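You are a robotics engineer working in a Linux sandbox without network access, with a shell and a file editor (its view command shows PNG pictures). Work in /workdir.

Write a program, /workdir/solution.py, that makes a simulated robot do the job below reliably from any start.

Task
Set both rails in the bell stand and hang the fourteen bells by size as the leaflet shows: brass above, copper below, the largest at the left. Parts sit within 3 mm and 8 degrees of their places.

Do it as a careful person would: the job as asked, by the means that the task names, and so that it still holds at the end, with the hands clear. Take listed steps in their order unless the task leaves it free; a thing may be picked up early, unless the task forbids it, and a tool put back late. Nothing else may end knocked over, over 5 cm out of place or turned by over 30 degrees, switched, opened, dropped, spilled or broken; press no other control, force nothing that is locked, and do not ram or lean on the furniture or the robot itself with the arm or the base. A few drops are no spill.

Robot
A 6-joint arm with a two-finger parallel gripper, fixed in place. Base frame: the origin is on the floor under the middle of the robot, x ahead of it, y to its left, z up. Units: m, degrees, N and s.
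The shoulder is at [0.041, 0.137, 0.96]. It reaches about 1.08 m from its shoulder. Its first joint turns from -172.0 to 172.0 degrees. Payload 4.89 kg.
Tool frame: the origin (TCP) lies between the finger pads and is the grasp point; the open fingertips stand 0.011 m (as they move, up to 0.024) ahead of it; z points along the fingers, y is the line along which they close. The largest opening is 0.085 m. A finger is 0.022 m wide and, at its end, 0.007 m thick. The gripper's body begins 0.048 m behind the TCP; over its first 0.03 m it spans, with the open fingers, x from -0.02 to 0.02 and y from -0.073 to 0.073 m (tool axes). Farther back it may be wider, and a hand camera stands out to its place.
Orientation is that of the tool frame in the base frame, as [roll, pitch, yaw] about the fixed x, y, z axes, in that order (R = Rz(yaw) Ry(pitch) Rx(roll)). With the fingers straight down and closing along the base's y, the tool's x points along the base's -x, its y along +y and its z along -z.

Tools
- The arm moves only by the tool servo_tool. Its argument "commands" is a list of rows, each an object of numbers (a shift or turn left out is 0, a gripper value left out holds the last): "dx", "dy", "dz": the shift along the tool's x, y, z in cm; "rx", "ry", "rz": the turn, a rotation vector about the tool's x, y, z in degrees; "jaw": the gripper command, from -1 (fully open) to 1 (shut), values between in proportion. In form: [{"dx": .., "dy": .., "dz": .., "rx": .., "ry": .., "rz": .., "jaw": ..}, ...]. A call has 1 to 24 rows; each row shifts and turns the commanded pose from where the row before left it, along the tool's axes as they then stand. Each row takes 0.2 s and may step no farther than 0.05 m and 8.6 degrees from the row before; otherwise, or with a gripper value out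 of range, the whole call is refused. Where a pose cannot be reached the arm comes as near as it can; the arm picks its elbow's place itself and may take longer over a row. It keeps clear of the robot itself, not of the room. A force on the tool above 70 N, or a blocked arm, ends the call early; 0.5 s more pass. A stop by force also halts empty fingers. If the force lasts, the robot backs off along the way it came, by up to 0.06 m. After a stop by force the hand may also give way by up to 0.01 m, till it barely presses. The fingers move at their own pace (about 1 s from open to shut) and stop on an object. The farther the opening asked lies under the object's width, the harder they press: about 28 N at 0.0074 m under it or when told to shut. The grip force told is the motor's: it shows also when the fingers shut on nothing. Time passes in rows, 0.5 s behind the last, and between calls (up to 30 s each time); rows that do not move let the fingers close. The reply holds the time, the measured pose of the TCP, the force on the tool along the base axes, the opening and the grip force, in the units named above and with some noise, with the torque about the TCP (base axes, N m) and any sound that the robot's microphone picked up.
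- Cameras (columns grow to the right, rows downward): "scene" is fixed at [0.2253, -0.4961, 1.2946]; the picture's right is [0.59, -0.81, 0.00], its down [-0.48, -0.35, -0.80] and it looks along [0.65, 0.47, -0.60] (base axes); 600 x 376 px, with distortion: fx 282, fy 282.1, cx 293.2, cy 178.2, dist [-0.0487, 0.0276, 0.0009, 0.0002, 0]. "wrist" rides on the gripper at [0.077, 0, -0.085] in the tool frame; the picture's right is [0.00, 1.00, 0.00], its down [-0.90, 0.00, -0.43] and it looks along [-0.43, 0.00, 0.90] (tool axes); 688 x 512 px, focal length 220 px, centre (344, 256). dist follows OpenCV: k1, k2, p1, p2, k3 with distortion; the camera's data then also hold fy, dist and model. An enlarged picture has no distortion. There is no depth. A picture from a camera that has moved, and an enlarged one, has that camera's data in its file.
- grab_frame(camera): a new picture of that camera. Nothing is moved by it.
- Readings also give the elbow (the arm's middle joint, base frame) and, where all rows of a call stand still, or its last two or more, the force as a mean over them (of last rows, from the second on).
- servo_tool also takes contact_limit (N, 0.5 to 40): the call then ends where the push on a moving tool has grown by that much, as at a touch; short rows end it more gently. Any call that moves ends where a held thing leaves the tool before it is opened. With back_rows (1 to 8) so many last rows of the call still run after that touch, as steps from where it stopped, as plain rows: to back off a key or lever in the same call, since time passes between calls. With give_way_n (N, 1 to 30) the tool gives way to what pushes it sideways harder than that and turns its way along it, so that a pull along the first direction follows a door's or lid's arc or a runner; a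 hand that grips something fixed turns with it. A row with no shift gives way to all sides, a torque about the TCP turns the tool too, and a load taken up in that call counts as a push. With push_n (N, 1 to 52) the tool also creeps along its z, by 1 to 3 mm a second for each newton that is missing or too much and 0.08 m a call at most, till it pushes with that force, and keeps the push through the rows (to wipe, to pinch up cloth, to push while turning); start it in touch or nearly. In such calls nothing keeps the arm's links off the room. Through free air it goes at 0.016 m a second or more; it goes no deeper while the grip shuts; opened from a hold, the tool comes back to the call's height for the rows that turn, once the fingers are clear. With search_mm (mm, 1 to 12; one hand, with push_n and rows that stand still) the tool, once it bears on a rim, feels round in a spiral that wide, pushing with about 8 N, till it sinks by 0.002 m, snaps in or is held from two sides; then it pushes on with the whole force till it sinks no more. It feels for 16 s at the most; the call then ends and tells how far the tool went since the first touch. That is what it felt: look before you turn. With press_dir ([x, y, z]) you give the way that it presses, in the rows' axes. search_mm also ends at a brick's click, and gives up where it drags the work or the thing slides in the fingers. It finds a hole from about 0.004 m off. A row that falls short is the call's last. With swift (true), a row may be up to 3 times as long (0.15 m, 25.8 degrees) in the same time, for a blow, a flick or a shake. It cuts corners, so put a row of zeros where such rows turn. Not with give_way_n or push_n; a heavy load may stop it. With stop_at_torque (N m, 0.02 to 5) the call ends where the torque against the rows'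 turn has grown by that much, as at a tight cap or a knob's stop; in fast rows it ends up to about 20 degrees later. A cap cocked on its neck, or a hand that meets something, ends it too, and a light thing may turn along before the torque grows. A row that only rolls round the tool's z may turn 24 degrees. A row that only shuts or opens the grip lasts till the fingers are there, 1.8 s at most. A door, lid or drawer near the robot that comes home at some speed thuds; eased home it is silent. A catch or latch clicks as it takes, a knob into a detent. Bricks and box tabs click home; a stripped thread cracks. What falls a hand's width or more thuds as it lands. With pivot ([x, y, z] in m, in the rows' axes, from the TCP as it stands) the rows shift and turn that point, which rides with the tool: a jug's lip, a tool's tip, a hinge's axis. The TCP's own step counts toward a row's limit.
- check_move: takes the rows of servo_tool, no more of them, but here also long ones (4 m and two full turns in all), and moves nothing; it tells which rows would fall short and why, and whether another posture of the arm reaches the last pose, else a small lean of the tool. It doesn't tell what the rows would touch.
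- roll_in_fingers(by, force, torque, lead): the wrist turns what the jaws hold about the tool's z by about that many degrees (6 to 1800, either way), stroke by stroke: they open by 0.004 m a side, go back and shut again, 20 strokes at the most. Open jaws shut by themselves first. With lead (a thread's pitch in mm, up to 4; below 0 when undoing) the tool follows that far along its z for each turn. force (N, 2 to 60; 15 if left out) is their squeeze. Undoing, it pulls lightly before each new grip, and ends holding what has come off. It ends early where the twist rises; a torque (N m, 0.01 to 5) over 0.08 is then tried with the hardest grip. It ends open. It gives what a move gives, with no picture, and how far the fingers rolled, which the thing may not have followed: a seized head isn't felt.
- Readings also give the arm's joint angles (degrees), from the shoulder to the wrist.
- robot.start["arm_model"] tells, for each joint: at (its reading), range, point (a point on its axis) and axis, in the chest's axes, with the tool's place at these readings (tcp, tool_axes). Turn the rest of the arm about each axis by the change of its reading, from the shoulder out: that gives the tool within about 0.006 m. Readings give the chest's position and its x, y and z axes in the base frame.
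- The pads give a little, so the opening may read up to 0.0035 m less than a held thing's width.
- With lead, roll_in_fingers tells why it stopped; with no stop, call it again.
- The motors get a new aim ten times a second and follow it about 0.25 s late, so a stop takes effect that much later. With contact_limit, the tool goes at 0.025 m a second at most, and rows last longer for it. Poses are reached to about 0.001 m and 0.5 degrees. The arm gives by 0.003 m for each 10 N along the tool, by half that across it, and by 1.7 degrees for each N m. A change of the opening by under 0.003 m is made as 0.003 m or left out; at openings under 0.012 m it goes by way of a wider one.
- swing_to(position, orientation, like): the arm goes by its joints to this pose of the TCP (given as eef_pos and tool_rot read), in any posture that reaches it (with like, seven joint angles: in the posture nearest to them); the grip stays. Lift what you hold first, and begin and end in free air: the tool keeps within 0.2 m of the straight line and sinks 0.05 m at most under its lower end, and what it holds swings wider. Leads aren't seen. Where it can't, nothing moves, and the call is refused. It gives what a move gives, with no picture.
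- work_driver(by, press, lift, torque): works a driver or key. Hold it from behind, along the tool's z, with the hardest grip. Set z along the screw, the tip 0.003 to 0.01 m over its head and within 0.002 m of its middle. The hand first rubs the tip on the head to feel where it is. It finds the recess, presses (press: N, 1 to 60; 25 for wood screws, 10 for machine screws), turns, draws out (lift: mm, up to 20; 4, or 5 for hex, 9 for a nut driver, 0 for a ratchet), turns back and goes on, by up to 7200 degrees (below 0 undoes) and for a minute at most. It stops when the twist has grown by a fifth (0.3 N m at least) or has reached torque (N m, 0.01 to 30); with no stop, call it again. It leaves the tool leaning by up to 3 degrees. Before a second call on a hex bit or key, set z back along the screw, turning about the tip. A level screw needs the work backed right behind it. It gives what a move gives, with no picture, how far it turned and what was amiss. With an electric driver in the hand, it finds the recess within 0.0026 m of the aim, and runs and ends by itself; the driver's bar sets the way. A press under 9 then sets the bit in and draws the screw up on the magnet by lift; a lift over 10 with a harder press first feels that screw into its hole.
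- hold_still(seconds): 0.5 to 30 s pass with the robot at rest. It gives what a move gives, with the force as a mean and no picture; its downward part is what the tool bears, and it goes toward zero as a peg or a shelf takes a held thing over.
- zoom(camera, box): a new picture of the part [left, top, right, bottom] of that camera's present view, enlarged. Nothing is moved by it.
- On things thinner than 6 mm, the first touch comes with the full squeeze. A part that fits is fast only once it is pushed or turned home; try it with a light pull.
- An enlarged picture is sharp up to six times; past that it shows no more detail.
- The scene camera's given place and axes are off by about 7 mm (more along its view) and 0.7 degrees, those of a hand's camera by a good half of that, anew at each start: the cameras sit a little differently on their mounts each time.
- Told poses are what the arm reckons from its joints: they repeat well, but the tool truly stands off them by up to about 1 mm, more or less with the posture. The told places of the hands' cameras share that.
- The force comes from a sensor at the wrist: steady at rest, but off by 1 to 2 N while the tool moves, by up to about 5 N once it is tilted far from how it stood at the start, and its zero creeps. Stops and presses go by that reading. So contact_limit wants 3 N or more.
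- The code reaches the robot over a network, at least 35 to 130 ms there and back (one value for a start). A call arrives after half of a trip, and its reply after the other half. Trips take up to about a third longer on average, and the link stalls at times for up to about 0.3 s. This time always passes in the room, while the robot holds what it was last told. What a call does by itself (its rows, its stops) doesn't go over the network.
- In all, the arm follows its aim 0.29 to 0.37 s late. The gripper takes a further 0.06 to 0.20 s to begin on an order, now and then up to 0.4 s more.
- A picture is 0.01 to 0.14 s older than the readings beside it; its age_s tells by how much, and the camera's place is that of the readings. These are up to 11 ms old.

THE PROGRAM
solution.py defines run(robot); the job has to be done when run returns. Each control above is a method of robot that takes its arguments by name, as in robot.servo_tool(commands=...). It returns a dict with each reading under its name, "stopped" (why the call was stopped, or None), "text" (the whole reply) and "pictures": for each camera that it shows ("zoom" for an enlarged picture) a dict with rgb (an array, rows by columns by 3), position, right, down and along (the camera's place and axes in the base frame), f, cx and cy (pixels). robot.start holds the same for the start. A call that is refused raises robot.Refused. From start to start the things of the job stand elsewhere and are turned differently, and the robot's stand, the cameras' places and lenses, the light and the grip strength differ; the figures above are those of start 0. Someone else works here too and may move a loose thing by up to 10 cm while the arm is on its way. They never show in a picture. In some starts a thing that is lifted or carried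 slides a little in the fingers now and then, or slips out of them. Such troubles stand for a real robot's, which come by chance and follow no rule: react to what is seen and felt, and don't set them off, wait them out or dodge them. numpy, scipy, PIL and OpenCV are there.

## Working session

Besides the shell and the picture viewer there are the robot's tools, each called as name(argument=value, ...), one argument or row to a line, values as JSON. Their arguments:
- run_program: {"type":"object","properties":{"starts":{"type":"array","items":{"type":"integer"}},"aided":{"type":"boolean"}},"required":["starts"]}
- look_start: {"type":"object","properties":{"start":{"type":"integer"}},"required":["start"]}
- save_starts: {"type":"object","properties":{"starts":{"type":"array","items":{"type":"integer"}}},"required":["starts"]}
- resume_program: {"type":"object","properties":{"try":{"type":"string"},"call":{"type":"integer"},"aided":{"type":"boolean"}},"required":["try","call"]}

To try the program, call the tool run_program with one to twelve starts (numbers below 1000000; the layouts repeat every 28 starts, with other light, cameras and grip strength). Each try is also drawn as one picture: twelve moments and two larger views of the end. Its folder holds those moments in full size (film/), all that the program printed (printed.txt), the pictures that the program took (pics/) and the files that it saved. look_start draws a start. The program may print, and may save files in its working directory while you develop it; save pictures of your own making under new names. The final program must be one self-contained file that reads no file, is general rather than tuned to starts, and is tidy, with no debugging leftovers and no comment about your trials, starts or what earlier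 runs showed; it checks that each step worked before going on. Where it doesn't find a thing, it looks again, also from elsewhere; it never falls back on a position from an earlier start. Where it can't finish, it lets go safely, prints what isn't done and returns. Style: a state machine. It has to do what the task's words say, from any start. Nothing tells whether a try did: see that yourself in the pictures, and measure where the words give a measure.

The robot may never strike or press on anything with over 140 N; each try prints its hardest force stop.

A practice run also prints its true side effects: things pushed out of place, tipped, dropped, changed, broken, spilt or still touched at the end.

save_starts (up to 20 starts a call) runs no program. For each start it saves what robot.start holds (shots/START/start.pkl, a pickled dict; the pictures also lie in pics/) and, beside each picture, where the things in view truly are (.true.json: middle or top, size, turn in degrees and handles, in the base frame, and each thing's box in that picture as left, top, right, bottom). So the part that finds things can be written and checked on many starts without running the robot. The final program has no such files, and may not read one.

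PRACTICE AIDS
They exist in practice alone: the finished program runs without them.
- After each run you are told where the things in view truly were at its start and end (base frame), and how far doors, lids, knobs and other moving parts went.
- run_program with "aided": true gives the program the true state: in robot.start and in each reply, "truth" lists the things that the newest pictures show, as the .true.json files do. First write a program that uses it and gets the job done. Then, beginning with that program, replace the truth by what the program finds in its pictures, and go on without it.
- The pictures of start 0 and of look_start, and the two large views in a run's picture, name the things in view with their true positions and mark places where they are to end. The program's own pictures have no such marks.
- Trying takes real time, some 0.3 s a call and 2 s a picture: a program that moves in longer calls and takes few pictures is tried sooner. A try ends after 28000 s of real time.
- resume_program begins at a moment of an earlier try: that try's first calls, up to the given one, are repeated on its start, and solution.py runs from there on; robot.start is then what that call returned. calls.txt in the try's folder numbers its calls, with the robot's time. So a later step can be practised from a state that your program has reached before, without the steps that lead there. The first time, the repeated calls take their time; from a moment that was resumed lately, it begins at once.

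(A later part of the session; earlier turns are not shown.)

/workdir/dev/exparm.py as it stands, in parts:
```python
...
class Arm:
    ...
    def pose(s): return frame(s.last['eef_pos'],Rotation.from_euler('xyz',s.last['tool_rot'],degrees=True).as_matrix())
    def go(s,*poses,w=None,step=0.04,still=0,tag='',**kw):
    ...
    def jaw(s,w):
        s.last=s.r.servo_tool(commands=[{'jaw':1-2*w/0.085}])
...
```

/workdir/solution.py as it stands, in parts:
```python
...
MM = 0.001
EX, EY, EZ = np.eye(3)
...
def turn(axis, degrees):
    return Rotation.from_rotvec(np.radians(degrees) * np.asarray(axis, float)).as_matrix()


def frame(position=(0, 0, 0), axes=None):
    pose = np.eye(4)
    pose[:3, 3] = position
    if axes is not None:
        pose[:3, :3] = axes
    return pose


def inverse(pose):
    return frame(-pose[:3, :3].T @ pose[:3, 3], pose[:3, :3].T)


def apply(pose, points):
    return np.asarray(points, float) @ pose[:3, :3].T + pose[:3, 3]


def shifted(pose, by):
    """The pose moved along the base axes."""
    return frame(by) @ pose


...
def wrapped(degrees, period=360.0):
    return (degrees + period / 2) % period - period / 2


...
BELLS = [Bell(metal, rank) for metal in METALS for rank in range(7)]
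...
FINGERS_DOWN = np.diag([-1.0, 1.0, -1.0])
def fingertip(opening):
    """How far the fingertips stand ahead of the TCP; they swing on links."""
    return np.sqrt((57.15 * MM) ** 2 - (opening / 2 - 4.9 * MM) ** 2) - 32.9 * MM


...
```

run_program(
  starts=[0,1,2,3],
  aided=true,
)

```text
start 0: the program ran to its end; ended at 282 s after 163 calls; force stops 0; side effects: none; picture: runs/007_start0/film.png
truly, at the start (base frame, m): bell stand middle [0.735, 0.04, 0.845], turned -90.0 degrees; hook rail middle [0.505, 0.039, 0.769], turned -88.0 degrees; hook rail middle [0.565, 0.041, 0.769], turned -88.0 degrees; brass cone bell middle [0.6, 0.459, 0.779], turned 66.0 degrees; brass cone bell middle [0.551, 0.336, 0.778], turned 46.0 degrees; brass cone bell middle [0.744, 0.46, 0.776], turned -99.0 degrees; brass cone bell middle [0.637, 0.33, 0.774], turned -163.0 degrees; brass cone bell middle [0.681, 0.395, 0.772], turned -96.0 degrees; brass cone bell middle [0.73, 0.335, 0.77], turned -96.0 degrees; brass cone bell middle [0.534, 0.434, 0.768], turned 93.0 degrees; copper cow bell middle [0.735, -0.367, 0.779], turned -90.0 degrees; copper cow bell middle [0.559, -0.265, 0.777], turned -98.0 degrees; copper cow bell middle [0.639, -0.283, 0.775], turned -87.0 degrees; copper cow bell middle [0.693, -0.306, 0.773], turned -62.0 degrees; copper cow bell middle [0.746, -0.275, 0.771], turned -76.0 degrees; copper cow bell middle [0.54, -0.357, 0.769], turned -90.0 degrees
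truly, at the end (base frame, m): bell stand middle [0.735, 0.04, 0.845], turned -90.0 degrees; hook rail middle [0.505, 0.039, 0.769], turned -88.0 degrees; hook rail middle [0.565, 0.041, 0.769], turned -88.0 degrees; brass cone bell middle [0.6, 0.458, 0.779], turned 66.0 degrees; brass cone bell middle [0.552, 0.336, 0.778], turned 46.0 degrees; brass cone bell middle [0.744, 0.459, 0.776], turned -99.0 degrees; brass cone bell middle [0.637, 0.33, 0.774], turned -163.0 degrees; brass cone bell middle [0.731, 0.415, 0.772], turned -98.0 degrees; brass cone bell middle [0.73, 0.335, 0.77], turned -96.0 degrees; brass cone bell middle [0.534, 0.434, 0.768], turned 92.0 degrees; copper cow bell middle [0.735, -0.366, 0.779], turned -93.0 degrees; copper cow bell middle [0.559, -0.266, 0.777], turned -94.0 degrees; copper cow bell middle [0.638, -0.283, 0.775], turned -88.0 degrees; copper cow bell middle [0.693, -0.306, 0.773], turned -65.0 degrees; copper cow bell middle [0.746, -0.275, 0.771], turned -77.0 degrees; copper cow bell middle [0.54, -0.358, 0.769], turned -90.0 degrees
brass bell 1 rim
    10.3 [ 7.5 -0.2 39.7] 0.1 1 0.0208
    14.4 [ 7.8 -0.4 40.4] 0.6 0 0.0208
    18.5 [ 7.7 -0.  39.7] 0.2 1 0.0208
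brass bell 2 flat
    35.1 [-1.3 -0.  40.3] 0.3 0 0.0035
    39.0 [-0.4  0.5 40.8] -0.4 0 0.0035
    43.0 [-0.8 -0.2 40.6] 0.1 0 0.0035
brass bell 3 rim
    59.0 [ 6.9 -0.3 35.9] -0.2 1 0.0208
    63.1 [ 7.1 -0.  36.4] -0.1 1 0.0208
    67.2 [ 6.7 -0.5 36.4] -0.2 0 0.0208
brass bell 4 flat
    82.7 [ 0.2  0.2 35.6] -0.2 0 0.0035
    86.0 [ 0.2 -0.2 39.5] 0.0 0 0.0035
    89.3 [ 0.5 -0.4 39.1] 0.3 0 0.0035
STOP stopped in row 3: the force on the tool changed by as much as was asked; the commanded pose now lies on the row's line, as far along as the tool got 92.8 [0.6371, 0.3303, 0.8131]
brass bell 5 rim
   GONE 0.0
brass bell 6 rim
    115.5 [ 5.1 -0.3 31.4] 0.1 1 0.0208
    119.0 [ 4.9  0.  31.6] -0.1 0 0.0208
    122.5 [ 4.6 -0.2 31.3] 0.9 0 0.0208
brass bell 7 rim
    138.2 [ 3.9 -0.5 30. ] -0.8 1 0.0208
    141.7 [ 4.2 -0.7 29.1] -1.0 0 0.0208
    145.2 [ 4.1  0.5 28.7] -1.2 0 0.0208
copper bell 1 rim
    164.2 [ 8.5 -0.3 38.5] -0.1 1 0.0208
    167.9 [ 7.9  0.  38.6] 0.0 0 0.0208
    171.6 [ 8.7 -0.2 40. ] -4.2 0 0.0208
copper bell 2 rim
    187.2 [ 7.4 -0.1 37.2] 0.0 0 0.0208
    189.9 [ 7.9 -0.4 38.5] 3.7 1 0.0208
    192.6 [ 7.4 -0.  37.5] 3.2 1 0.0208
copper bell 3 rim
    207.4 [ 7.2 -0.2 34.6] -0.7 1 0.0208
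    210.1 [ 7.3  0.2 34.6] -0.2 0 0.0208
    212.8 [ 6.8 -0.4 34.7] -0.8 0 0.0208
copper bell 4 rim
    227.5 [ 5.9  0.2 33.1] 0.1 1 0.0208
    230.8 [ 5.6  0.2 33.7] -0.1 1 0.0208
    234.1 [ 5.7  0.7 34.7] -3.7 1 0.0208
copper bell 5 rim
    248.5 [ 5.6 -0.2 32. ] 0.1 1 0.0208
    251.6 [ 5.1 -0.1 32. ] 0.2 1 0.0208
    254.7 [ 5.3  0.3 32.3] -0.1 0 0.0208
copper bell 6 rim
    270.6 [ 4.3 -0.4 29.7] 0.1 0 0.0208
    273.6 [ 3.6  0.3 29.9] 0.1 1 0.0208
    276.8 [ 4.2  0.  30. ] -0.1 0 0.0208

start 1: the program ran to its end; ended at 294 s after 165 calls; force stops 0; side effects: none; picture: runs/007_start1/film.png
truly, at the start (base frame, m): bell stand middle [0.799, -0.024, 0.845], turned -91.0 degrees; hook rail middle [0.557, -0.011, 0.769], turned -93.0 degrees; hook rail middle [0.617, -0.014, 0.769], turned -93.0 degrees; brass cone bell middle [0.711, 0.426, 0.779], turned 46.0 degrees; brass cone bell middle [0.599, 0.313, 0.778], turned -89.0 degrees; brass cone bell middle [0.791, 0.417, 0.776], turned -89.0 degrees; brass cone bell middle [0.674, 0.327, 0.774], turned 7.0 degrees; brass cone bell middle [0.738, 0.361, 0.772], turned -89.0 degrees; brass cone bell middle [0.762, 0.282, 0.77], turned -135.0 degrees; brass cone bell middle [0.58, 0.424, 0.768], turned -126.0 degrees; copper cow bell middle [0.76, -0.421, 0.779], turned 149.0 degrees; copper cow bell middle [0.607, -0.3, 0.777], turned 92.0 degrees; copper cow bell middle [0.669, -0.285, 0.775], turned 12.0 degrees; copper cow bell middle [0.73, -0.362, 0.773], turned -90.0 degrees; copper cow bell middle [0.785, -0.346, 0.771], turned 113.0 degrees; copper cow bell middle [0.573, -0.421, 0.769], turned -123.0 degrees
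truly, at the end (base frame, m): bell stand middle [0.799, -0.024, 0.845], turned -91.0 degrees; hook rail middle [0.557, -0.011, 0.769], turned -93.0 degrees; hook rail middle [0.617, -0.014, 0.769], turned -93.0 degrees; brass cone bell middle [0.712, 0.424, 0.779], turned 46.0 degrees; brass cone bell middle [0.599, 0.312, 0.778], turned -89.0 degrees; brass cone bell middle [0.791, 0.416, 0.776], turned -89.0 degrees; brass cone bell middle [0.676, 0.326, 0.774], turned 7.0 degrees; brass cone bell middle [0.737, 0.36, 0.772], turned -89.0 degrees; brass cone bell middle [0.762, 0.282, 0.77], turned -135.0 degrees; brass cone bell middle [0.581, 0.424, 0.768], turned -126.0 degrees; copper cow bell middle [0.76, -0.423, 0.779], turned 149.0 degrees; copper cow bell middle [0.578, -0.238, 0.761], turned 85.0 degrees; copper cow bell middle [0.669, -0.286, 0.775], turned 12.0 degrees; copper cow bell middle [0.73, -0.363, 0.773], turned -90.0 degrees; copper cow bell middle [0.786, -0.346, 0.771], turned 113.0 degrees; copper cow bell middle [0.572, -0.422, 0.769], turned -128.0 degrees
brass bell 1 flat
    13.5 [ 0.6 -0.9 42.1] 0.0 0 0.0036
    17.8 [ 0.6 -0.5 42.4] -0.3 1 0.0036
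    22.1 [ 0.6 -1.3 41.9] 0.3 0 0.0036
brass bell 2 rim
    37.1 [ 8.6 -0.2 38. ] 0.9 1 0.0208
    39.8 [ 8.7  0.3 38.3] 1.0 1 0.0208
    42.5 [ 8.8 -0.6 38.2] 0.9 1 0.0208
brass bell 3 rim
    57.5 [ 7.3 -1.2 37.5] -0.1 0 0.0208
    61.6 [ 8.3 -0.3 38.2] 0.1 0 0.0208
    65.7 [ 7.3 -1.2 37.6] -0.1 0 0.0208
brass bell 4 flat
    80.3 [-0.5 -1.2 36.2] -0.1 0 0.0036
    83.4 [-0.7 -0.6 36.3] -0.1 0 0.0036
    86.5 [-0.5 -0.7 35.7] 0.3 0 0.0036
brass bell 5 rim
    101.1 [ 6.3 -0.7 33.1] 0.2 0 0.0208
    104.8 [ 7.2 -0.5 33.6] 0.8 1 0.0208
    108.5 [ 6.2 -0.6 32.6] 0.0 0 0.0208
brass bell 6 flat
    124.1 [-0.6 -1.3 31.3] 0.2 0 0.0036
    127.8 [-0.2 -0.  32.1] 0.0 0 0.0036
    131.5 [ 0.  -1.2 31.1] 0.0 0 0.0036
brass bell 7 flat
    147.6 [ 0.1 -1.2 28.7] -0.1 1 0.0036
    152.1 [-0.4 -0.1 29.8] 0.2 0 0.0036
    156.6 [-0.1 -1.3 29.4] 0.1 0 0.0036
copper bell 1 flat
    178.3 [-0.8 -0.8 40.2] 0.2 0 0.0036
    182.4 [-1.1 -0.5 40.7] -0.1 0 0.0036
    186.5 [-0.9 -0.9 40.7] 0.0 0 0.0036
copper bell 2 rim
    201.6 [ 6.8  0.4 38. ] 0.2 1 0.0208
STOP stopped in row 5: the held thing left the tool; the commanded pose is now the measured one 203.5 [0.5997, -0.163, 0.9005]
   GONE 0.0
copper bell 3 flat
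    212.8 [ 0.8 -0.9 37.4] -0.3 0 0.0036
    215.7 [-0.1 -0.5 37.9] 0.2 0 0.0036
    218.6 [ 0.6 -0.3 36.6] 0.1 0 0.0036
copper bell 4 rim
    233.4 [ 5.7 -0.9 34. ] -0.1 2 0.0208
    237.1 [ 5.4 -0.4 34.1] -0.1 2 0.0208
    241.7 [ 5.8 -0.3 33.2] 0.3 2 0.0208
copper bell 5 rim
    257.5 [ 4.5 -0.3 31.8] 0.2 1 0.0208
    261.2 [ 4.7 -0.  33. ] 0.7 1 0.0208
    265.0 [ 4.6 -0.3 32. ] 0.1 0 0.0208
copper bell 6 rim
    280.3 [ 3.8 -0.5 30.9] -0.9 1 0.0208
    284.4 [ 5.  -0.4 30.9] -0.2 1 0.0208
    288.5 [ 5.  -1.  31.1] -4.9 1 0.0208

start 2: the program ran to its end; ended at 281 s after 170 calls; force stops 0; side effects: none; picture: runs/007_start2/film.png
truly, at the start (base frame, m): bell stand middle [0.791, -0.099, 0.845], turned -94.0 degrees; hook rail middle [0.567, -0.089, 0.769], turned -88.0 degrees; hook rail middle [0.627, -0.088, 0.769], turned -88.0 degrees; brass cone bell middle [0.666, 0.315, 0.779], turned -92.0 degrees; brass cone bell middle [0.596, 0.215, 0.778], turned -71.0 degrees; brass cone bell middle [0.794, 0.303, 0.776], turned -38.0 degrees; brass cone bell middle [0.663, 0.179, 0.774], turned 54.0 degrees; brass cone bell middle [0.718, 0.253, 0.772], turned -92.0 degrees; brass cone bell middle [0.772, 0.196, 0.77], turned -92.0 degrees; brass cone bell middle [0.58, 0.303, 0.768], turned -92.0 degrees; copper cow bell middle [0.788, -0.525, 0.779], turned -55.0 degrees; copper cow bell middle [0.594, -0.422, 0.777], turned -88.0 degrees; copper cow bell middle [0.653, -0.396, 0.775], turned -28.0 degrees; copper cow bell middle [0.722, -0.492, 0.773], turned -168.0 degrees; copper cow bell middle [0.813, -0.435, 0.771], turned -107.0 degrees; copper cow bell middle [0.597, -0.512, 0.769], turned -88.0 degrees
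truly, at the end (base frame, m): bell stand middle [0.791, -0.099, 0.845], turned -94.0 degrees; hook rail middle [0.567, -0.089, 0.769], turned -88.0 degrees; hook rail middle [0.627, -0.088, 0.769], turned -88.0 degrees; brass cone bell middle [0.666, 0.315, 0.779], turned -92.0 degrees; brass cone bell middle [0.596, 0.215, 0.778], turned -71.0 degrees; brass cone bell middle [0.794, 0.303, 0.776], turned -38.0 degrees; brass cone bell middle [0.663, 0.179, 0.774], turned 54.0 degrees; brass cone bell middle [0.718, 0.253, 0.772], turned -92.0 degrees; brass cone bell middle [0.772, 0.196, 0.77], turned -92.0 degrees; brass cone bell middle [0.579, 0.303, 0.768], turned -92.0 degrees; copper cow bell middle [0.789, -0.524, 0.779], turned -55.0 degrees; copper cow bell middle [0.594, -0.422, 0.777], turned -88.0 degrees; copper cow bell middle [0.652, -0.396, 0.775], turned -28.0 degrees; copper cow bell middle [0.721, -0.493, 0.773], turned -168.0 degrees; copper cow bell middle [0.812, -0.435, 0.771], turned -108.0 degrees; copper cow bell middle [0.597, -0.511, 0.769], turned -88.0 degrees
brass bell 1 rim
    9.2 [ 9.3  0.7 40.4] 0.1 1 0.0208
    12.0 [ 9.2  0.2 40.5] 0.0 0 0.0208
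    14.7 [ 8.4 -0.1 40.1] -0.1 0 0.0208
brass bell 2 rim
    28.7 [ 8.2 -0.4 38.6] 0.9 0 0.0208
    31.2 [ 8.5  0.1 39. ] 0.8 1 0.0208
    33.8 [ 8.3  0.1 38.7] 1.0 0 0.0208
brass bell 3 flat
    49.8 [-0.4 -0.1 38.4] 0.1 0 0.0036
    53.1 [-0.2 -0.4 37.9] -0.3 0 0.0036
    56.5 [ 0.   0.3 37.9] 0.2 0 0.0036
brass bell 4 flat
    72.3 [-0.1 -0.2 36.6] -0.1 0 0.0036
    75.5 [-0.  -0.3 36.5] 0.1 1 0.0036
    78.6 [-0.2 -0.  36.3] 0.1 0 0.0036
brass bell 5 rim
    93.9 [ 5.5  0.  32.3] 0.1 0 0.0208
    96.6 [ 5.3 -0.2 32.7] 0.0 0 0.0208
    99.4 [ 4.7  0.3 32.8] -0.2 0 0.0208
brass bell 6 rim
    113.7 [ 4.5 -0.2 31.4] 0.9 0 0.0208
    116.4 [ 4.8  0.2 30.6] 0.1 1 0.0208
    119.2 [ 5.   0.5 30.3] -0.2 1 0.0208
brass bell 7 rim
    133.6 [ 4.1  0.1 29.4] -0.1 1 0.0208
    136.1 [ 4.7  0.2 29.3] 0.4 0 0.0208
    138.7 [ 4.7  0.3 29.8] 0.5 0 0.0208
copper bell 1 rim
    157.8 [ 7.6 -0.1 38.9] -0.2 0 0.0208
    162.3 [ 7.6  0.  39.4] -0.7 0 0.0208
    167.0 [ 7.8 -0.2 38.8] -0.7 0 0.0208
copper bell 2 rim
    181.5 [ 7.2 -0.5 36.9] -0.2 0 0.0208
    184.6 [ 7.3  0.1 36.8] 0.3 0 0.0208
    187.8 [ 7.2 -0.4 37.4] 0.1 1 0.0208
copper bell 3 flat
    202.4 [ 0.1  0.3 37. ] -0.2 0 0.0036
    205.9 [ 0.3  0.  36.4] 0.2 0 0.0036
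    209.5 [-0.1  0.4 36.4] -0.2 0 0.0036
copper bell 4 flat
    223.7 [ 0.5  0.2 35.3] 0.2 0 0.0036
    227.9 [ 1.3 -0.4 34.5] -0.1 0 0.0036
    232.2 [ 0.7  0.  34.9] 0.2 1 0.0036
copper bell 5 rim
    246.6 [ 5.5 -0.3 31.9] -0.8 0 0.0208
    250.8 [ 5.6  0.2 31.5] -0.8 1 0.0208
    254.9 [ 6.3  0.4 32. ] -0.2 0 0.0208
copper bell 6 rim
    269.4 [ 4.6 -0.  30.2] 0.2 1 0.0208
    273.0 [ 4.5 -0.4 30. ] -0.8 1 0.0208
    276.5 [ 4.3 -0.4 30.9] -0.1 1 0.0208

start 3: the program ran to its end; ended at 274 s after 163 calls; force stops 0; side effects: none; picture: runs/007_start3/film.png
truly, at the start (base frame, m): bell stand middle [0.792, -0.052, 0.845], turned -88.0 degrees; hook rail middle [0.561, -0.075, 0.769], turned -89.0 degrees; hook rail middle [0.621, -0.074, 0.769], turned -89.0 degrees; brass cone bell middle [0.671, 0.363, 0.779], turned -84.0 degrees; brass cone bell middle [0.597, 0.25, 0.778], turned -84.0 degrees; brass cone bell middle [0.786, 0.343, 0.776], turned 73.0 degrees; brass cone bell middle [0.668, 0.259, 0.774], turned -173.0 degrees; brass cone bell middle [0.731, 0.309, 0.772], turned -84.0 degrees; brass cone bell middle [0.766, 0.241, 0.77], turned 146.0 degrees; brass cone bell middle [0.588, 0.339, 0.768], turned -84.0 degrees; copper cow bell middle [0.785, -0.467, 0.779], turned -90.0 degrees; copper cow bell middle [0.61, -0.384, 0.777], turned -102.0 degrees; copper cow bell middle [0.674, -0.378, 0.775], turned -179.0 degrees; copper cow bell middle [0.73, -0.412, 0.773], turned -90.0 degrees; copper cow bell middle [0.785, -0.357, 0.771], turned -90.0 degrees; copper cow bell middle [0.611, -0.459, 0.769], turned -71.0 degrees
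truly, at the end (base frame, m): bell stand middle [0.792, -0.052, 0.845], turned -88.0 degrees; hook rail middle [0.561, -0.075, 0.769], turned -89.0 degrees; hook rail middle [0.621, -0.074, 0.769], turned -89.0 degrees; brass cone bell middle [0.784, 0.341, 0.776], turned 73.0 degrees; brass cone bell middle [0.766, 0.241, 0.77], turned 146.0 degrees; copper cow bell middle [0.784, -0.467, 0.779], turned -89.0 degrees; copper cow bell middle [0.61, -0.384, 0.777], turned -102.0 degrees; copper cow bell middle [0.674, -0.378, 0.775], turned -179.0 degrees; copper cow bell middle [0.731, -0.412, 0.773], turned -92.0 degrees; copper cow bell middle [0.785, -0.357, 0.771], turned -90.0 degrees; copper cow bell middle [0.611, -0.458, 0.769], turned -73.0 degrees; copper cow bell middle [0.682, -0.491, 0.767], turned -145.0 degrees; cow bell tray middle [0.685, -0.412, 0.747], turned -90.0 degrees; rail tray middle [0.593, -0.075, 0.749], turned -89.0 degrees
brass bell 1 rim
    9.0 [ 9.1  0.3 40.6] 0.0 1 0.0209
    12.2 [ 9.4  0.4 40.2] -0.3 0 0.0209
    15.6 [ 9.6 -0.3 39.4] -0.7 0 0.0209
brass bell 2 rim
    30.4 [ 7.8  0.2 37.8] -0.2 0 0.0209
    33.1 [ 7.4  0.  38.2] -0.6 0 0.0209
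    35.6 [ 7.5  0.1 38.1] 0.0 0 0.0209
brass bell 3 rim
STOP stopped in row 5: the held thing left the tool; the commanded pose is now the measured one 50.6 [0.7792, 0.3444, 0.8684]
   GONE 0.0
brass bell 4 flat
    61.0 [-0.8 -0.4 36.3] 0.0 0 0.0036
    63.8 [-0.1  0.4 36.3] 0.1 0 0.0036
    66.6 [-0.7 -0.1 35.8] 0.0 0 0.0036
brass bell 5 rim
    80.8 [ 5.3  0.4 33. ] 0.0 1 0.0209
    84.2 [ 5.3  0.5 33.8] -2.0 1 0.0209
    87.5 [ 5.2  0.  33.4] -2.0 1 0.0209
brass bell 6 flat
    103.0 [-0.3 -0.3 31.7] -0.2 0 0.0036
    106.5 [ 0.  -0.  32.2] 0.4 0 0.0036
    109.8 [ 0.5 -0.2 32.3] 0.0 0 0.0036
brass bell 7 rim
    125.4 [ 3.6 -0.5 29.6] 0.1 0 0.0209
    128.2 [ 3.9  0.4 29.2] 0.0 0 0.0209
    131.1 [ 4.5 -0.2 29. ] 0.0 0 0.0209
copper bell 1 rim
    149.9 [ 8. -0. 38.] -0.3 0 0.0209
    154.2 [ 8.3 -0.2 38.4] 0.7 0 0.0209
    158.7 [ 8.8  0.1 38.8] 0.2 0 0.0209
copper bell 2 rim
    173.6 [ 7.6  0.  37.8] 0.0 1 0.0209
    176.9 [ 7.6  0.5 37.8] -0.3 1 0.0209
    180.1 [ 8.1 -0.1 38.2] 0.4 0 0.0209
copper bell 3 flat
    194.9 [-0.7  0.1 37.2] 0.1 0 0.0036
    198.4 [ 0.1  0.3 37.6] 0.1 0 0.0036
    201.7 [-0.   0.6 38. ] 0.1 0 0.0036
copper bell 4 rim
    216.5 [ 6.  -0.1 34.4] -0.1 0 0.0209
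    220.5 [ 6.  -0.5 34.1] -0.1 0 0.0209
    224.4 [ 5.8 -0.5 35.2] -2.7 3 0.0209
copper bell 5 rim
    238.8 [ 5.9  0.3 31.8] 1.1 1 0.0209
    242.4 [ 5.4  0.  32.9] 1.0 1 0.0209
    246.1 [ 5.2  0.1 32.1] 0.7 0 0.0209
copper bell 6 rim
    261.5 [ 5.1  0.  30.9] 0.1 0 0.0209
    265.4 [ 4.6  0.  31.1] -4.2 2 0.0209
    269.3 [ 4.5  0.6 31.9] -4.9 3 0.0209
```

```bash
cd /workdir && cat > dev/exp3.py <<'E'
LOG=open('log.txt','w')
def print(*a): LOG.write(' '.join(map(str,a))+'\n'); LOG.flush()
def run(robot):
    np.set_printoptions(suppress=True,precision=1)
    a=Arm(robot); th=robot.start['truth']
    def find(th):
        out={}
        for t in th:
            if t['name'].endswith('bell') and t['tilt']==0:
                m=t['name'].split()[0]; r=int(round(((48 if m=='brass' else 47)-t['size'][0]*1000)/4)); b=BELLS[r+7*(m!='brass')]
                out[b]=frame([*t['centre'][:2],t['foot_top_z'][0]+b.drop],turn(EZ,wrapped(t['yaw']+(0 if MODE=='flat' else 90),180)))
        return out
    def rel(b,B,G):
        tr=robot.zoom(camera='wrist',box=[264,240,424,360])['truth']; T=a.pose
        c=[t for t in tr if t['name'].endswith('bell') and np.linalg.norm(t['centre']-apply(T,[0,0,0.03]))<0.04]
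        if not c: print(b.name,'GONE',a.last['time'],a.last['gripper_width']); return False
        t=c[0]; print(b.name,a.last['time'],(apply(inverse(T@inverse(G)),t['centre'])+(b.drop-0.0106)/2*EZ)*1000,round(wrapped(t['yaw']-a.last['tool_rot'][2],90),1),t['tilt'],a.last['gripper_width']); return True
    for b,B in find(th).items():
        tilt=15
        depth=0.007 if MODE=='flat' else {'brass':[10,11,12,14,14,14,14],'copper':[7,7,7,10,12,14,14]}[b.metal][b.rank]*MM if MODE=='rim' else 0.0105+0.55*(b.drop-0.0105)
        G=frame(axes=turn(EY,-tilt)@FINGERS_DOWN)@frame([0,0,depth-fingertip(0.021)])
        H=frame([*(B@G)[:2,3],1.0],(B@G)[:3,:3])
        a.go(frame([*a.pose[:2,3],1.0],a.pose[:3,:3]),H,w=0.045); a.go(shifted(B@G,0.04*EZ),still=1)
        a.go(B@G,step=0.01,still=1); a.jaw(0)
        if a.last['gripper_width']<0.001: print(b.name,'missed'); continue
        a.go(shifted(B@G,0.09*EZ),step=0.015)
        a.go(frame([0.6,B[1,3],0.9],G[:3,:3]),frame([0.6,0,0.9],G[:3,:3]))
        a.go(frame([0.6,B[1,3],0.9],G[:3,:3]),shifted(B@G,0.09*EZ))
        if not rel(b,B,G): continue
        a.go(shifted(B@G,0.02*EZ),step=0.015); a.go(B@G,step=0.005,contact_limit=5); a.jaw(0.045)
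E
(cat src/[123]0*.py dev/exparm.py dev/exp3.py; echo "MODE='flat'") > solution.py
```

```text
(no output)
```

run_program(
  starts=[0,1,3,7,13,14],
  aided=true,
)

```text
start 0: the program ran to its end; ended at 334 s after 144 calls; force stops 0; side effects: none; picture: runs/008_start0/film.png
truly, at the start (base frame, m): bell stand middle [0.735, 0.04, 0.845], turned -90.0 degrees; hook rail middle [0.505, 0.039, 0.769], turned -88.0 degrees; hook rail middle [0.565, 0.041, 0.769], turned -88.0 degrees; brass cone bell middle [0.6, 0.459, 0.779], turned 66.0 degrees; brass cone bell middle [0.551, 0.336, 0.778], turned 46.0 degrees; brass cone bell middle [0.744, 0.46, 0.776], turned -99.0 degrees; brass cone bell middle [0.637, 0.33, 0.774], turned -163.0 degrees; brass cone bell middle [0.681, 0.395, 0.772], turned -96.0 degrees; brass cone bell middle [0.73, 0.335, 0.77], turned -96.0 degrees; brass cone bell middle [0.534, 0.434, 0.768], turned 93.0 degrees; copper cow bell middle [0.735, -0.367, 0.779], turned -90.0 degrees; copper cow bell middle [0.559, -0.265, 0.777], turned -98.0 degrees; copper cow bell middle [0.639, -0.283, 0.775], turned -87.0 degrees; copper cow bell middle [0.693, -0.306, 0.773], turned -62.0 degrees; copper cow bell middle [0.746, -0.275, 0.771], turned -76.0 degrees; copper cow bell middle [0.54, -0.357, 0.769], turned -90.0 degrees
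truly, at the end (base frame, m): bell stand middle [0.735, 0.04, 0.845], turned -90.0 degrees; brass cone bell middle [0.744, 0.459, 0.776], turned -99.0 degrees; brass cone bell middle [0.681, 0.395, 0.772], turned -95.0 degrees; brass cone bell middle [0.73, 0.332, 0.77], turned -96.0 degrees; copper cow bell middle [0.735, -0.367, 0.779], turned -90.0 degrees; copper cow bell middle [0.559, -0.266, 0.777], turned -98.0 degrees; copper cow bell middle [0.639, -0.282, 0.775], turned -87.0 degrees; copper cow bell middle [0.693, -0.306, 0.773], turned -62.0 degrees; copper cow bell middle [0.746, -0.275, 0.771], turned -76.0 degrees; copper cow bell middle [0.541, -0.351, 0.769], turned -90.0 degrees; copper cow bell middle [0.661, -0.39, 0.767], turned -49.0 degrees; cow bell tray middle [0.635, -0.312, 0.747], turned -90.0 degrees; rail tray middle [0.537, 0.04, 0.749], turned -88.0 degrees

start 1: the program ran to its end; ended at 333 s after 144 calls; force stops 0; side effects: none; picture: runs/008_start1/film.png
truly, at the start (base frame, m): bell stand middle [0.799, -0.024, 0.845], turned -91.0 degrees; hook rail middle [0.557, -0.011, 0.769], turned -93.0 degrees; hook rail middle [0.617, -0.014, 0.769], turned -93.0 degrees; brass cone bell middle [0.711, 0.426, 0.779], turned 46.0 degrees; brass cone bell middle [0.599, 0.313, 0.778], turned -89.0 degrees; brass cone bell middle [0.791, 0.417, 0.776], turned -89.0 degrees; brass cone bell middle [0.674, 0.327, 0.774], turned 7.0 degrees; brass cone bell middle [0.738, 0.361, 0.772], turned -89.0 degrees; brass cone bell middle [0.762, 0.282, 0.77], turned -135.0 degrees; brass cone bell middle [0.58, 0.424, 0.768], turned -126.0 degrees; copper cow bell middle [0.76, -0.421, 0.779], turned 149.0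 degrees; copper cow bell middle [0.607, -0.3, 0.777], turned 92.0 degrees; copper cow bell middle [0.669, -0.285, 0.775], turned 12.0 degrees; copper cow bell middle [0.73, -0.362, 0.773], turned -90.0 degrees; copper cow bell middle [0.785, -0.346, 0.771], turned 113.0 degrees; copper cow bell middle [0.573, -0.421, 0.769], turned -123.0 degrees
truly, at the end (base frame, m): bell stand middle [0.799, -0.024, 0.845], turned -91.0 degrees; hook rail middle [0.557, -0.011, 0.769], turned -93.0 degrees; hook rail middle [0.617, -0.014, 0.769], turned -93.0 degrees; brass cone bell middle [0.71, 0.424, 0.779], turned 46.0 degrees; brass cone bell middle [0.599, 0.313, 0.778], turned -89.0 degrees; brass cone bell middle [0.792, 0.417, 0.776], turned -89.0 degrees; brass cone bell middle [0.673, 0.326, 0.774], turned 7.0 degrees; brass cone bell middle [0.738, 0.36, 0.772], turned -89.0 degrees; brass cone bell middle [0.762, 0.281, 0.77], turned -135.0 degrees; brass cone bell middle [0.581, 0.424, 0.768], turned -126.0 degrees; copper cow bell middle [0.757, -0.421, 0.779], turned 149.0 degrees; copper cow bell middle [0.606, -0.3, 0.777], turned 92.0 degrees; copper cow bell middle [0.67, -0.285, 0.775], turned 12.0 degrees; copper cow bell middle [0.729, -0.362, 0.773], turned -90.0 degrees; copper cow bell middle [0.783, -0.344, 0.771], turned 113.0 degrees; copper cow bell middle [0.573, -0.42, 0.769], turned -123.0 degrees

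start 3: the program ran to its end; ended at 327 s after 142 calls; force stops 0; side effects: none; picture: runs/008_start3/film.png
truly, at the start (base frame, m): bell stand middle [0.792, -0.052, 0.845], turned -88.0 degrees; hook rail middle [0.561, -0.075, 0.769], turned -89.0 degrees; hook rail middle [0.621, -0.074, 0.769], turned -89.0 degrees; brass cone bell middle [0.671, 0.363, 0.779], turned -84.0 degrees; brass cone bell middle [0.597, 0.25, 0.778], turned -84.0 degrees; brass cone bell middle [0.786, 0.343, 0.776], turned 73.0 degrees; brass cone bell middle [0.668, 0.259, 0.774], turned -173.0 degrees; brass cone bell middle [0.731, 0.309, 0.772], turned -84.0 degrees; brass cone bell middle [0.766, 0.241, 0.77], turned 146.0 degrees; brass cone bell middle [0.588, 0.339, 0.768], turned -84.0 degrees; copper cow bell middle [0.785, -0.467, 0.779], turned -90.0 degrees; copper cow bell middle [0.61, -0.384, 0.777], turned -102.0 degrees; copper cow bell middle [0.674, -0.378, 0.775], turned -179.0 degrees; copper cow bell middle [0.73, -0.412, 0.773], turned -90.0 degrees; copper cow bell middle [0.785, -0.357, 0.771], turned -90.0 degrees; copper cow bell middle [0.611, -0.459, 0.769], turned -71.0 degrees
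truly, at the end (base frame, m): bell stand middle [0.792, -0.052, 0.845], turned -88.0 degrees; hook rail middle [0.561, -0.075, 0.769], turned -89.0 degrees; brass cone bell middle [0.599, 0.25, 0.778], turned -75.0 degrees; brass cone bell middle [0.588, 0.339, 0.768], turned -84.0 degrees; copper cow bell middle [0.785, -0.467, 0.779], turned -90.0 degrees; copper cow bell middle [0.609, -0.385, 0.777], turned -102.0 degrees; copper cow bell middle [0.669, -0.378, 0.775], turned -179.0 degrees; copper cow bell middle [0.729, -0.413, 0.773], turned -90.0 degrees; copper cow bell middle [0.785, -0.357, 0.771], turned -90.0 degrees; copper cow bell middle [0.611, -0.459, 0.769], turned -71.0 degrees; copper cow bell middle [0.682, -0.491, 0.767], turned -145.0 degrees; cow bell tray middle [0.685, -0.412, 0.747], turned -90.0 degrees; rail tray middle [0.593, -0.075, 0.749], turned -89.0 degrees

start 7: the program ran to its end; ended at 317 s after 144 calls; force stops 0; side effects: none; picture: runs/008_start7/film.png
truly, at the start (base frame, m): bell stand middle [0.737, 0.051, 0.845], turned -89.0 degrees; hook rail middle [0.519, 0.03, 0.769], turned -94.0 degrees; hook rail middle [0.579, 0.026, 0.769], turned -94.0 degrees; brass cone bell middle [0.642, 0.441, 0.779], turned -49.0 degrees; brass cone bell middle [0.55, 0.325, 0.778], turned 55.0 degrees; brass cone bell middle [0.822, 0.446, 0.77], turned 179.0 degrees; brass cone bell middle [0.631, 0.35, 0.774], turned -120.0 degrees; brass cone bell middle [0.71, 0.392, 0.772], turned -3.0 degrees; brass cone bell middle [0.734, 0.347, 0.77], turned -89.0 degrees; brass cone bell middle [0.537, 0.443, 0.768], turned -89.0 degrees; copper cow bell middle [0.735, -0.367, 0.779], turned -90.0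 degrees; copper cow bell middle [0.54, -0.267, 0.777], turned -90.0 degrees; copper cow bell middle [0.606, -0.256, 0.775], turned 95.0 degrees; copper cow bell middle [0.68, -0.312, 0.773], turned -90.0 degrees; copper cow bell middle [0.735, -0.257, 0.771], turned -90.0 degrees; copper cow bell middle [0.54, -0.357, 0.769], turned -90.0 degrees
truly, at the end (base frame, m): bell stand middle [0.737, 0.051, 0.845], turned -89.0 degrees; hook rail middle [0.519, 0.03, 0.769], turned -94.0 degrees; hook rail middle [0.579, 0.026, 0.769], turned -94.0 degrees; brass cone bell middle [0.642, 0.44, 0.779], turned -49.0 degrees; brass cone bell middle [0.55, 0.329, 0.781], turned 54.0 degrees; brass cone bell middle [0.822, 0.446, 0.77], turned 179.0 degrees; brass cone bell middle [0.631, 0.349, 0.774], turned -120.0 degrees; brass cone bell middle [0.71, 0.392, 0.772], turned -3.0 degrees; brass cone bell middle [0.734, 0.346, 0.77], turned -89.0 degrees; brass cone bell middle [0.537, 0.443, 0.768], turned -89.0 degrees; copper cow bell middle [0.734, -0.367, 0.779], turned -90.0 degrees; copper cow bell middle [0.539, -0.267, 0.777], turned -90.0 degrees; copper cow bell middle [0.606, -0.256, 0.775], turned 95.0 degrees; copper cow bell middle [0.679, -0.312, 0.773], turned -90.0 degrees; copper cow bell middle [0.54, -0.357, 0.769], turned -90.0 degrees; copper cow bell middle [0.625, -0.372, 0.767], turned -90.0 degrees

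start 13: the program ran to its end; ended at 315 s after 138 calls; force stops 0; side effects: none; picture: runs/008_start13/film.png
truly, at the start (base frame, m): bell stand middle [0.748, 0.03, 0.845], turned -90.0 degrees; hook rail middle [0.518, 0.042, 0.769], turned -89.0 degrees; hook rail middle [0.578, 0.042, 0.769], turned -89.0 degrees; brass cone bell middle [0.625, 0.437, 0.779], turned -175.0 degrees; brass cone bell middle [0.541, 0.365, 0.778], turned -94.0 degrees; brass cone bell middle [0.754, 0.423, 0.776], turned 128.0 degrees; brass cone bell middle [0.625, 0.344, 0.774], turned -94.0 degrees; brass cone bell middle [0.68, 0.372, 0.772], turned -21.0 degrees; brass cone bell middle [0.735, 0.342, 0.77], turned -94.0 degrees; brass cone bell middle [0.541, 0.462, 0.768], turned -69.0 degrees; copper cow bell middle [0.739, -0.367, 0.779], turned -87.0 degrees; copper cow bell middle [0.552, -0.295, 0.777], turned -6.0 degrees; copper cow bell middle [0.61, -0.285, 0.775], turned 174.0 degrees; copper cow bell middle [0.681, -0.315, 0.773], turned -87.0 degrees; copper cow bell middle [0.707, -0.25, 0.771], turned 41.0 degrees; copper cow bell middle [0.544, -0.368, 0.769], turned -87.0 degrees
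truly, at the end (base frame, m): bell stand middle [0.748, 0.03, 0.845], turned -90.0 degrees; hook rail middle [0.518, 0.042, 0.769], turned -89.0 degrees; hook rail middle [0.578, 0.042, 0.769], turned -89.0 degrees; brass cone bell middle [0.626, 0.435, 0.779], turned -175.0 degrees; brass cone bell middle [0.541, 0.364, 0.778], turned -94.0 degrees; brass cone bell middle [0.754, 0.423, 0.776], turned 128.0 degrees; brass cone bell middle [0.625, 0.344, 0.774], turned -94.0 degrees; brass cone bell middle [0.68, 0.371, 0.772], turned -21.0 degrees; brass cone bell middle [0.736, 0.342, 0.77], turned -94.0 degrees; brass cone bell middle [0.542, 0.462, 0.768], turned -69.0 degrees; copper cow bell middle [0.738, -0.367, 0.779], turned -87.0 degrees; copper cow bell middle [0.551, -0.295, 0.777], turned -6.0 degrees; copper cow bell middle [0.61, -0.286, 0.775], turned 174.0 degrees; copper cow bell middle [0.68, -0.315, 0.773], turned -87.0 degrees; copper cow bell middle [0.706, -0.25, 0.771], turned 41.0 degrees; copper cow bell middle [0.543, -0.368, 0.769], turned -87.0 degrees

start 14: the program ran to its end; ended at 320 s after 144 calls; force stops 0; side effects: none; picture: runs/008_start14/film.png
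truly, at the start (base frame, m): bell stand middle [0.735, -0.06, 0.845], turned -90.0 degrees; hook rail middle [0.5, -0.051, 0.769], turned -93.0 degrees; hook rail middle [0.56, -0.054, 0.769], turned -93.0 degrees; brass cone bell middle [0.632, 0.359, 0.779], turned -93.0 degrees; brass cone bell middle [0.541, 0.259, 0.778], turned -93.0 degrees; brass cone bell middle [0.742, 0.347, 0.776], turned -93.0 degrees; brass cone bell middle [0.601, 0.244, 0.774], turned 89.0 degrees; brass cone bell middle [0.655, 0.296, 0.772], turned -167.0 degrees; brass cone bell middle [0.717, 0.236, 0.77], turned 40.0 degrees; brass cone bell middle [0.54, 0.336, 0.768], turned 92.0 degrees; copper cow bell middle [0.718, -0.487, 0.779], turned 139.0 degrees; copper cow bell middle [0.586, -0.4, 0.777], turned -164.0 degrees; copper cow bell middle [0.642, -0.358, 0.775], turned -92.0 degrees; copper cow bell middle [0.695, -0.42, 0.773], turned -92.0 degrees; copper cow bell middle [0.752, -0.367, 0.771], turned -92.0 degrees; copper cow bell middle [0.554, -0.46, 0.769], turned -92.0 degrees
truly, at the end (base frame, m): bell stand middle [0.735, -0.06, 0.845], turned -90.0 degrees; hook rail middle [0.5, -0.051, 0.769], turned -93.0 degrees; hook rail middle [0.56, -0.054, 0.769], turned -93.0 degrees; brass cone bell middle [0.632, 0.359, 0.779], turned -93.0 degrees; brass cone bell middle [0.542, 0.259, 0.778], turned -93.0 degrees; brass cone bell middle [0.742, 0.347, 0.776], turned -93.0 degrees; brass cone bell middle [0.601, 0.243, 0.774], turned 89.0 degrees; brass cone bell middle [0.656, 0.296, 0.772], turned -167.0 degrees; brass cone bell middle [0.718, 0.236, 0.77], turned 40.0 degrees; brass cone bell middle [0.54, 0.336, 0.768], turned 92.0 degrees; copper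 cow bell middle [0.719, -0.487, 0.779], turned 139.0 degrees; copper cow bell middle [0.585, -0.401, 0.777], turned -164.0 degrees; copper cow bell middle [0.642, -0.357, 0.775], turned -92.0 degrees; copper cow bell middle [0.695, -0.419, 0.773], turned -92.0 degrees; copper cow bell middle [0.752, -0.367, 0.771], turned -92.0 degrees; copper cow bell middle [0.554, -0.46, 0.769], turned -92.0 degrees
```

```bash
cd /workdir && cat > dev/ev.py <<'E'
import sys,glob,re
for f in sorted(glob.glob(f'/workdir/runs/{sys.argv[1]}_*/log.txt')):
    n=0; print(f.split('/')[-2])
    for l in open(f):
        m=re.match(r'(\w+ bell \d) (\S+) \[(.*)\] (\S+) (\S+) (\S+)',l)
        if m:
            n+=1; v=list(map(float,m[3].split()))
            if max(map(abs,v))<2 and abs(float(m[4]))<2.5 and int(m[5])<3: continue
        if 'changed by as much' in l: continue
        print('   ',l.strip().replace('; the commanded pose is now the measured one','')[:130])
    print('    held',n)
E
python3 dev/ev.py 008; sed -i "s/^MODE='flat'/MODE='rim'/" solution.py
```

```text
008_start0
    STOP stopped in row 6: the held thing left the tool 109.2 [0.6804, 0.3907, 0.8689]
    brass bell 5 GONE 119.1 0.0
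    brass bell 6 138.4 [-3.   0.1 -0.8] 0.2 1 0.0035
    copper bell 2 227.9 [-1.5 -0.6 -2.3] 0.1 1 0.0035
    copper bell 6 329.3 [-4.2  0.5 -1.6] -0.2 2 0.0035
    held 12
008_start1
    brass bell 1 20.2 [-3.5 -0.4 -4. ] 0.3 3 0.0036
    brass bell 4 96.4 [-1.8 -1.3 -0.7] 0.0 3 0.0036
    copper bell 1 202.2 [-2.3 -1.1 -2.8] -0.2 2 0.0036
    copper bell 5 301.0 [-4.  -0.6 -1.2] -0.2 2 0.0036
    held 13
008_start13
    STOP stopped in row 5: the held thing left the tool 11.2 [0.6214, 0.4362, 0.8882]
    brass bell 1 GONE 17.7 0.0
    STOP stopped in row 5: the held thing left the tool 130.8 [0.7345, 0.3372, 0.8609]
    brass bell 6 GONE 140.2 0.0
    copper bell 1 192.2 [-1.7 -0.3 -3. ] 0.0 3 0.0035
    held 11
008_start14
    held 13
008_start3
    STOP stopped in row 18: the held thing left the tool 44.0 [0.5962, 0.2548, 0.9039]
    brass bell 2 GONE 44.0 0.0
    brass bell 5 112.9 [-4.7  0.3 -2.5] 0.1 2 0.0036
    copper bell 3 245.1 [-5.5  0.  -3.1] 0.3 3 0.0036
    held 12
008_start7
    held 13
```

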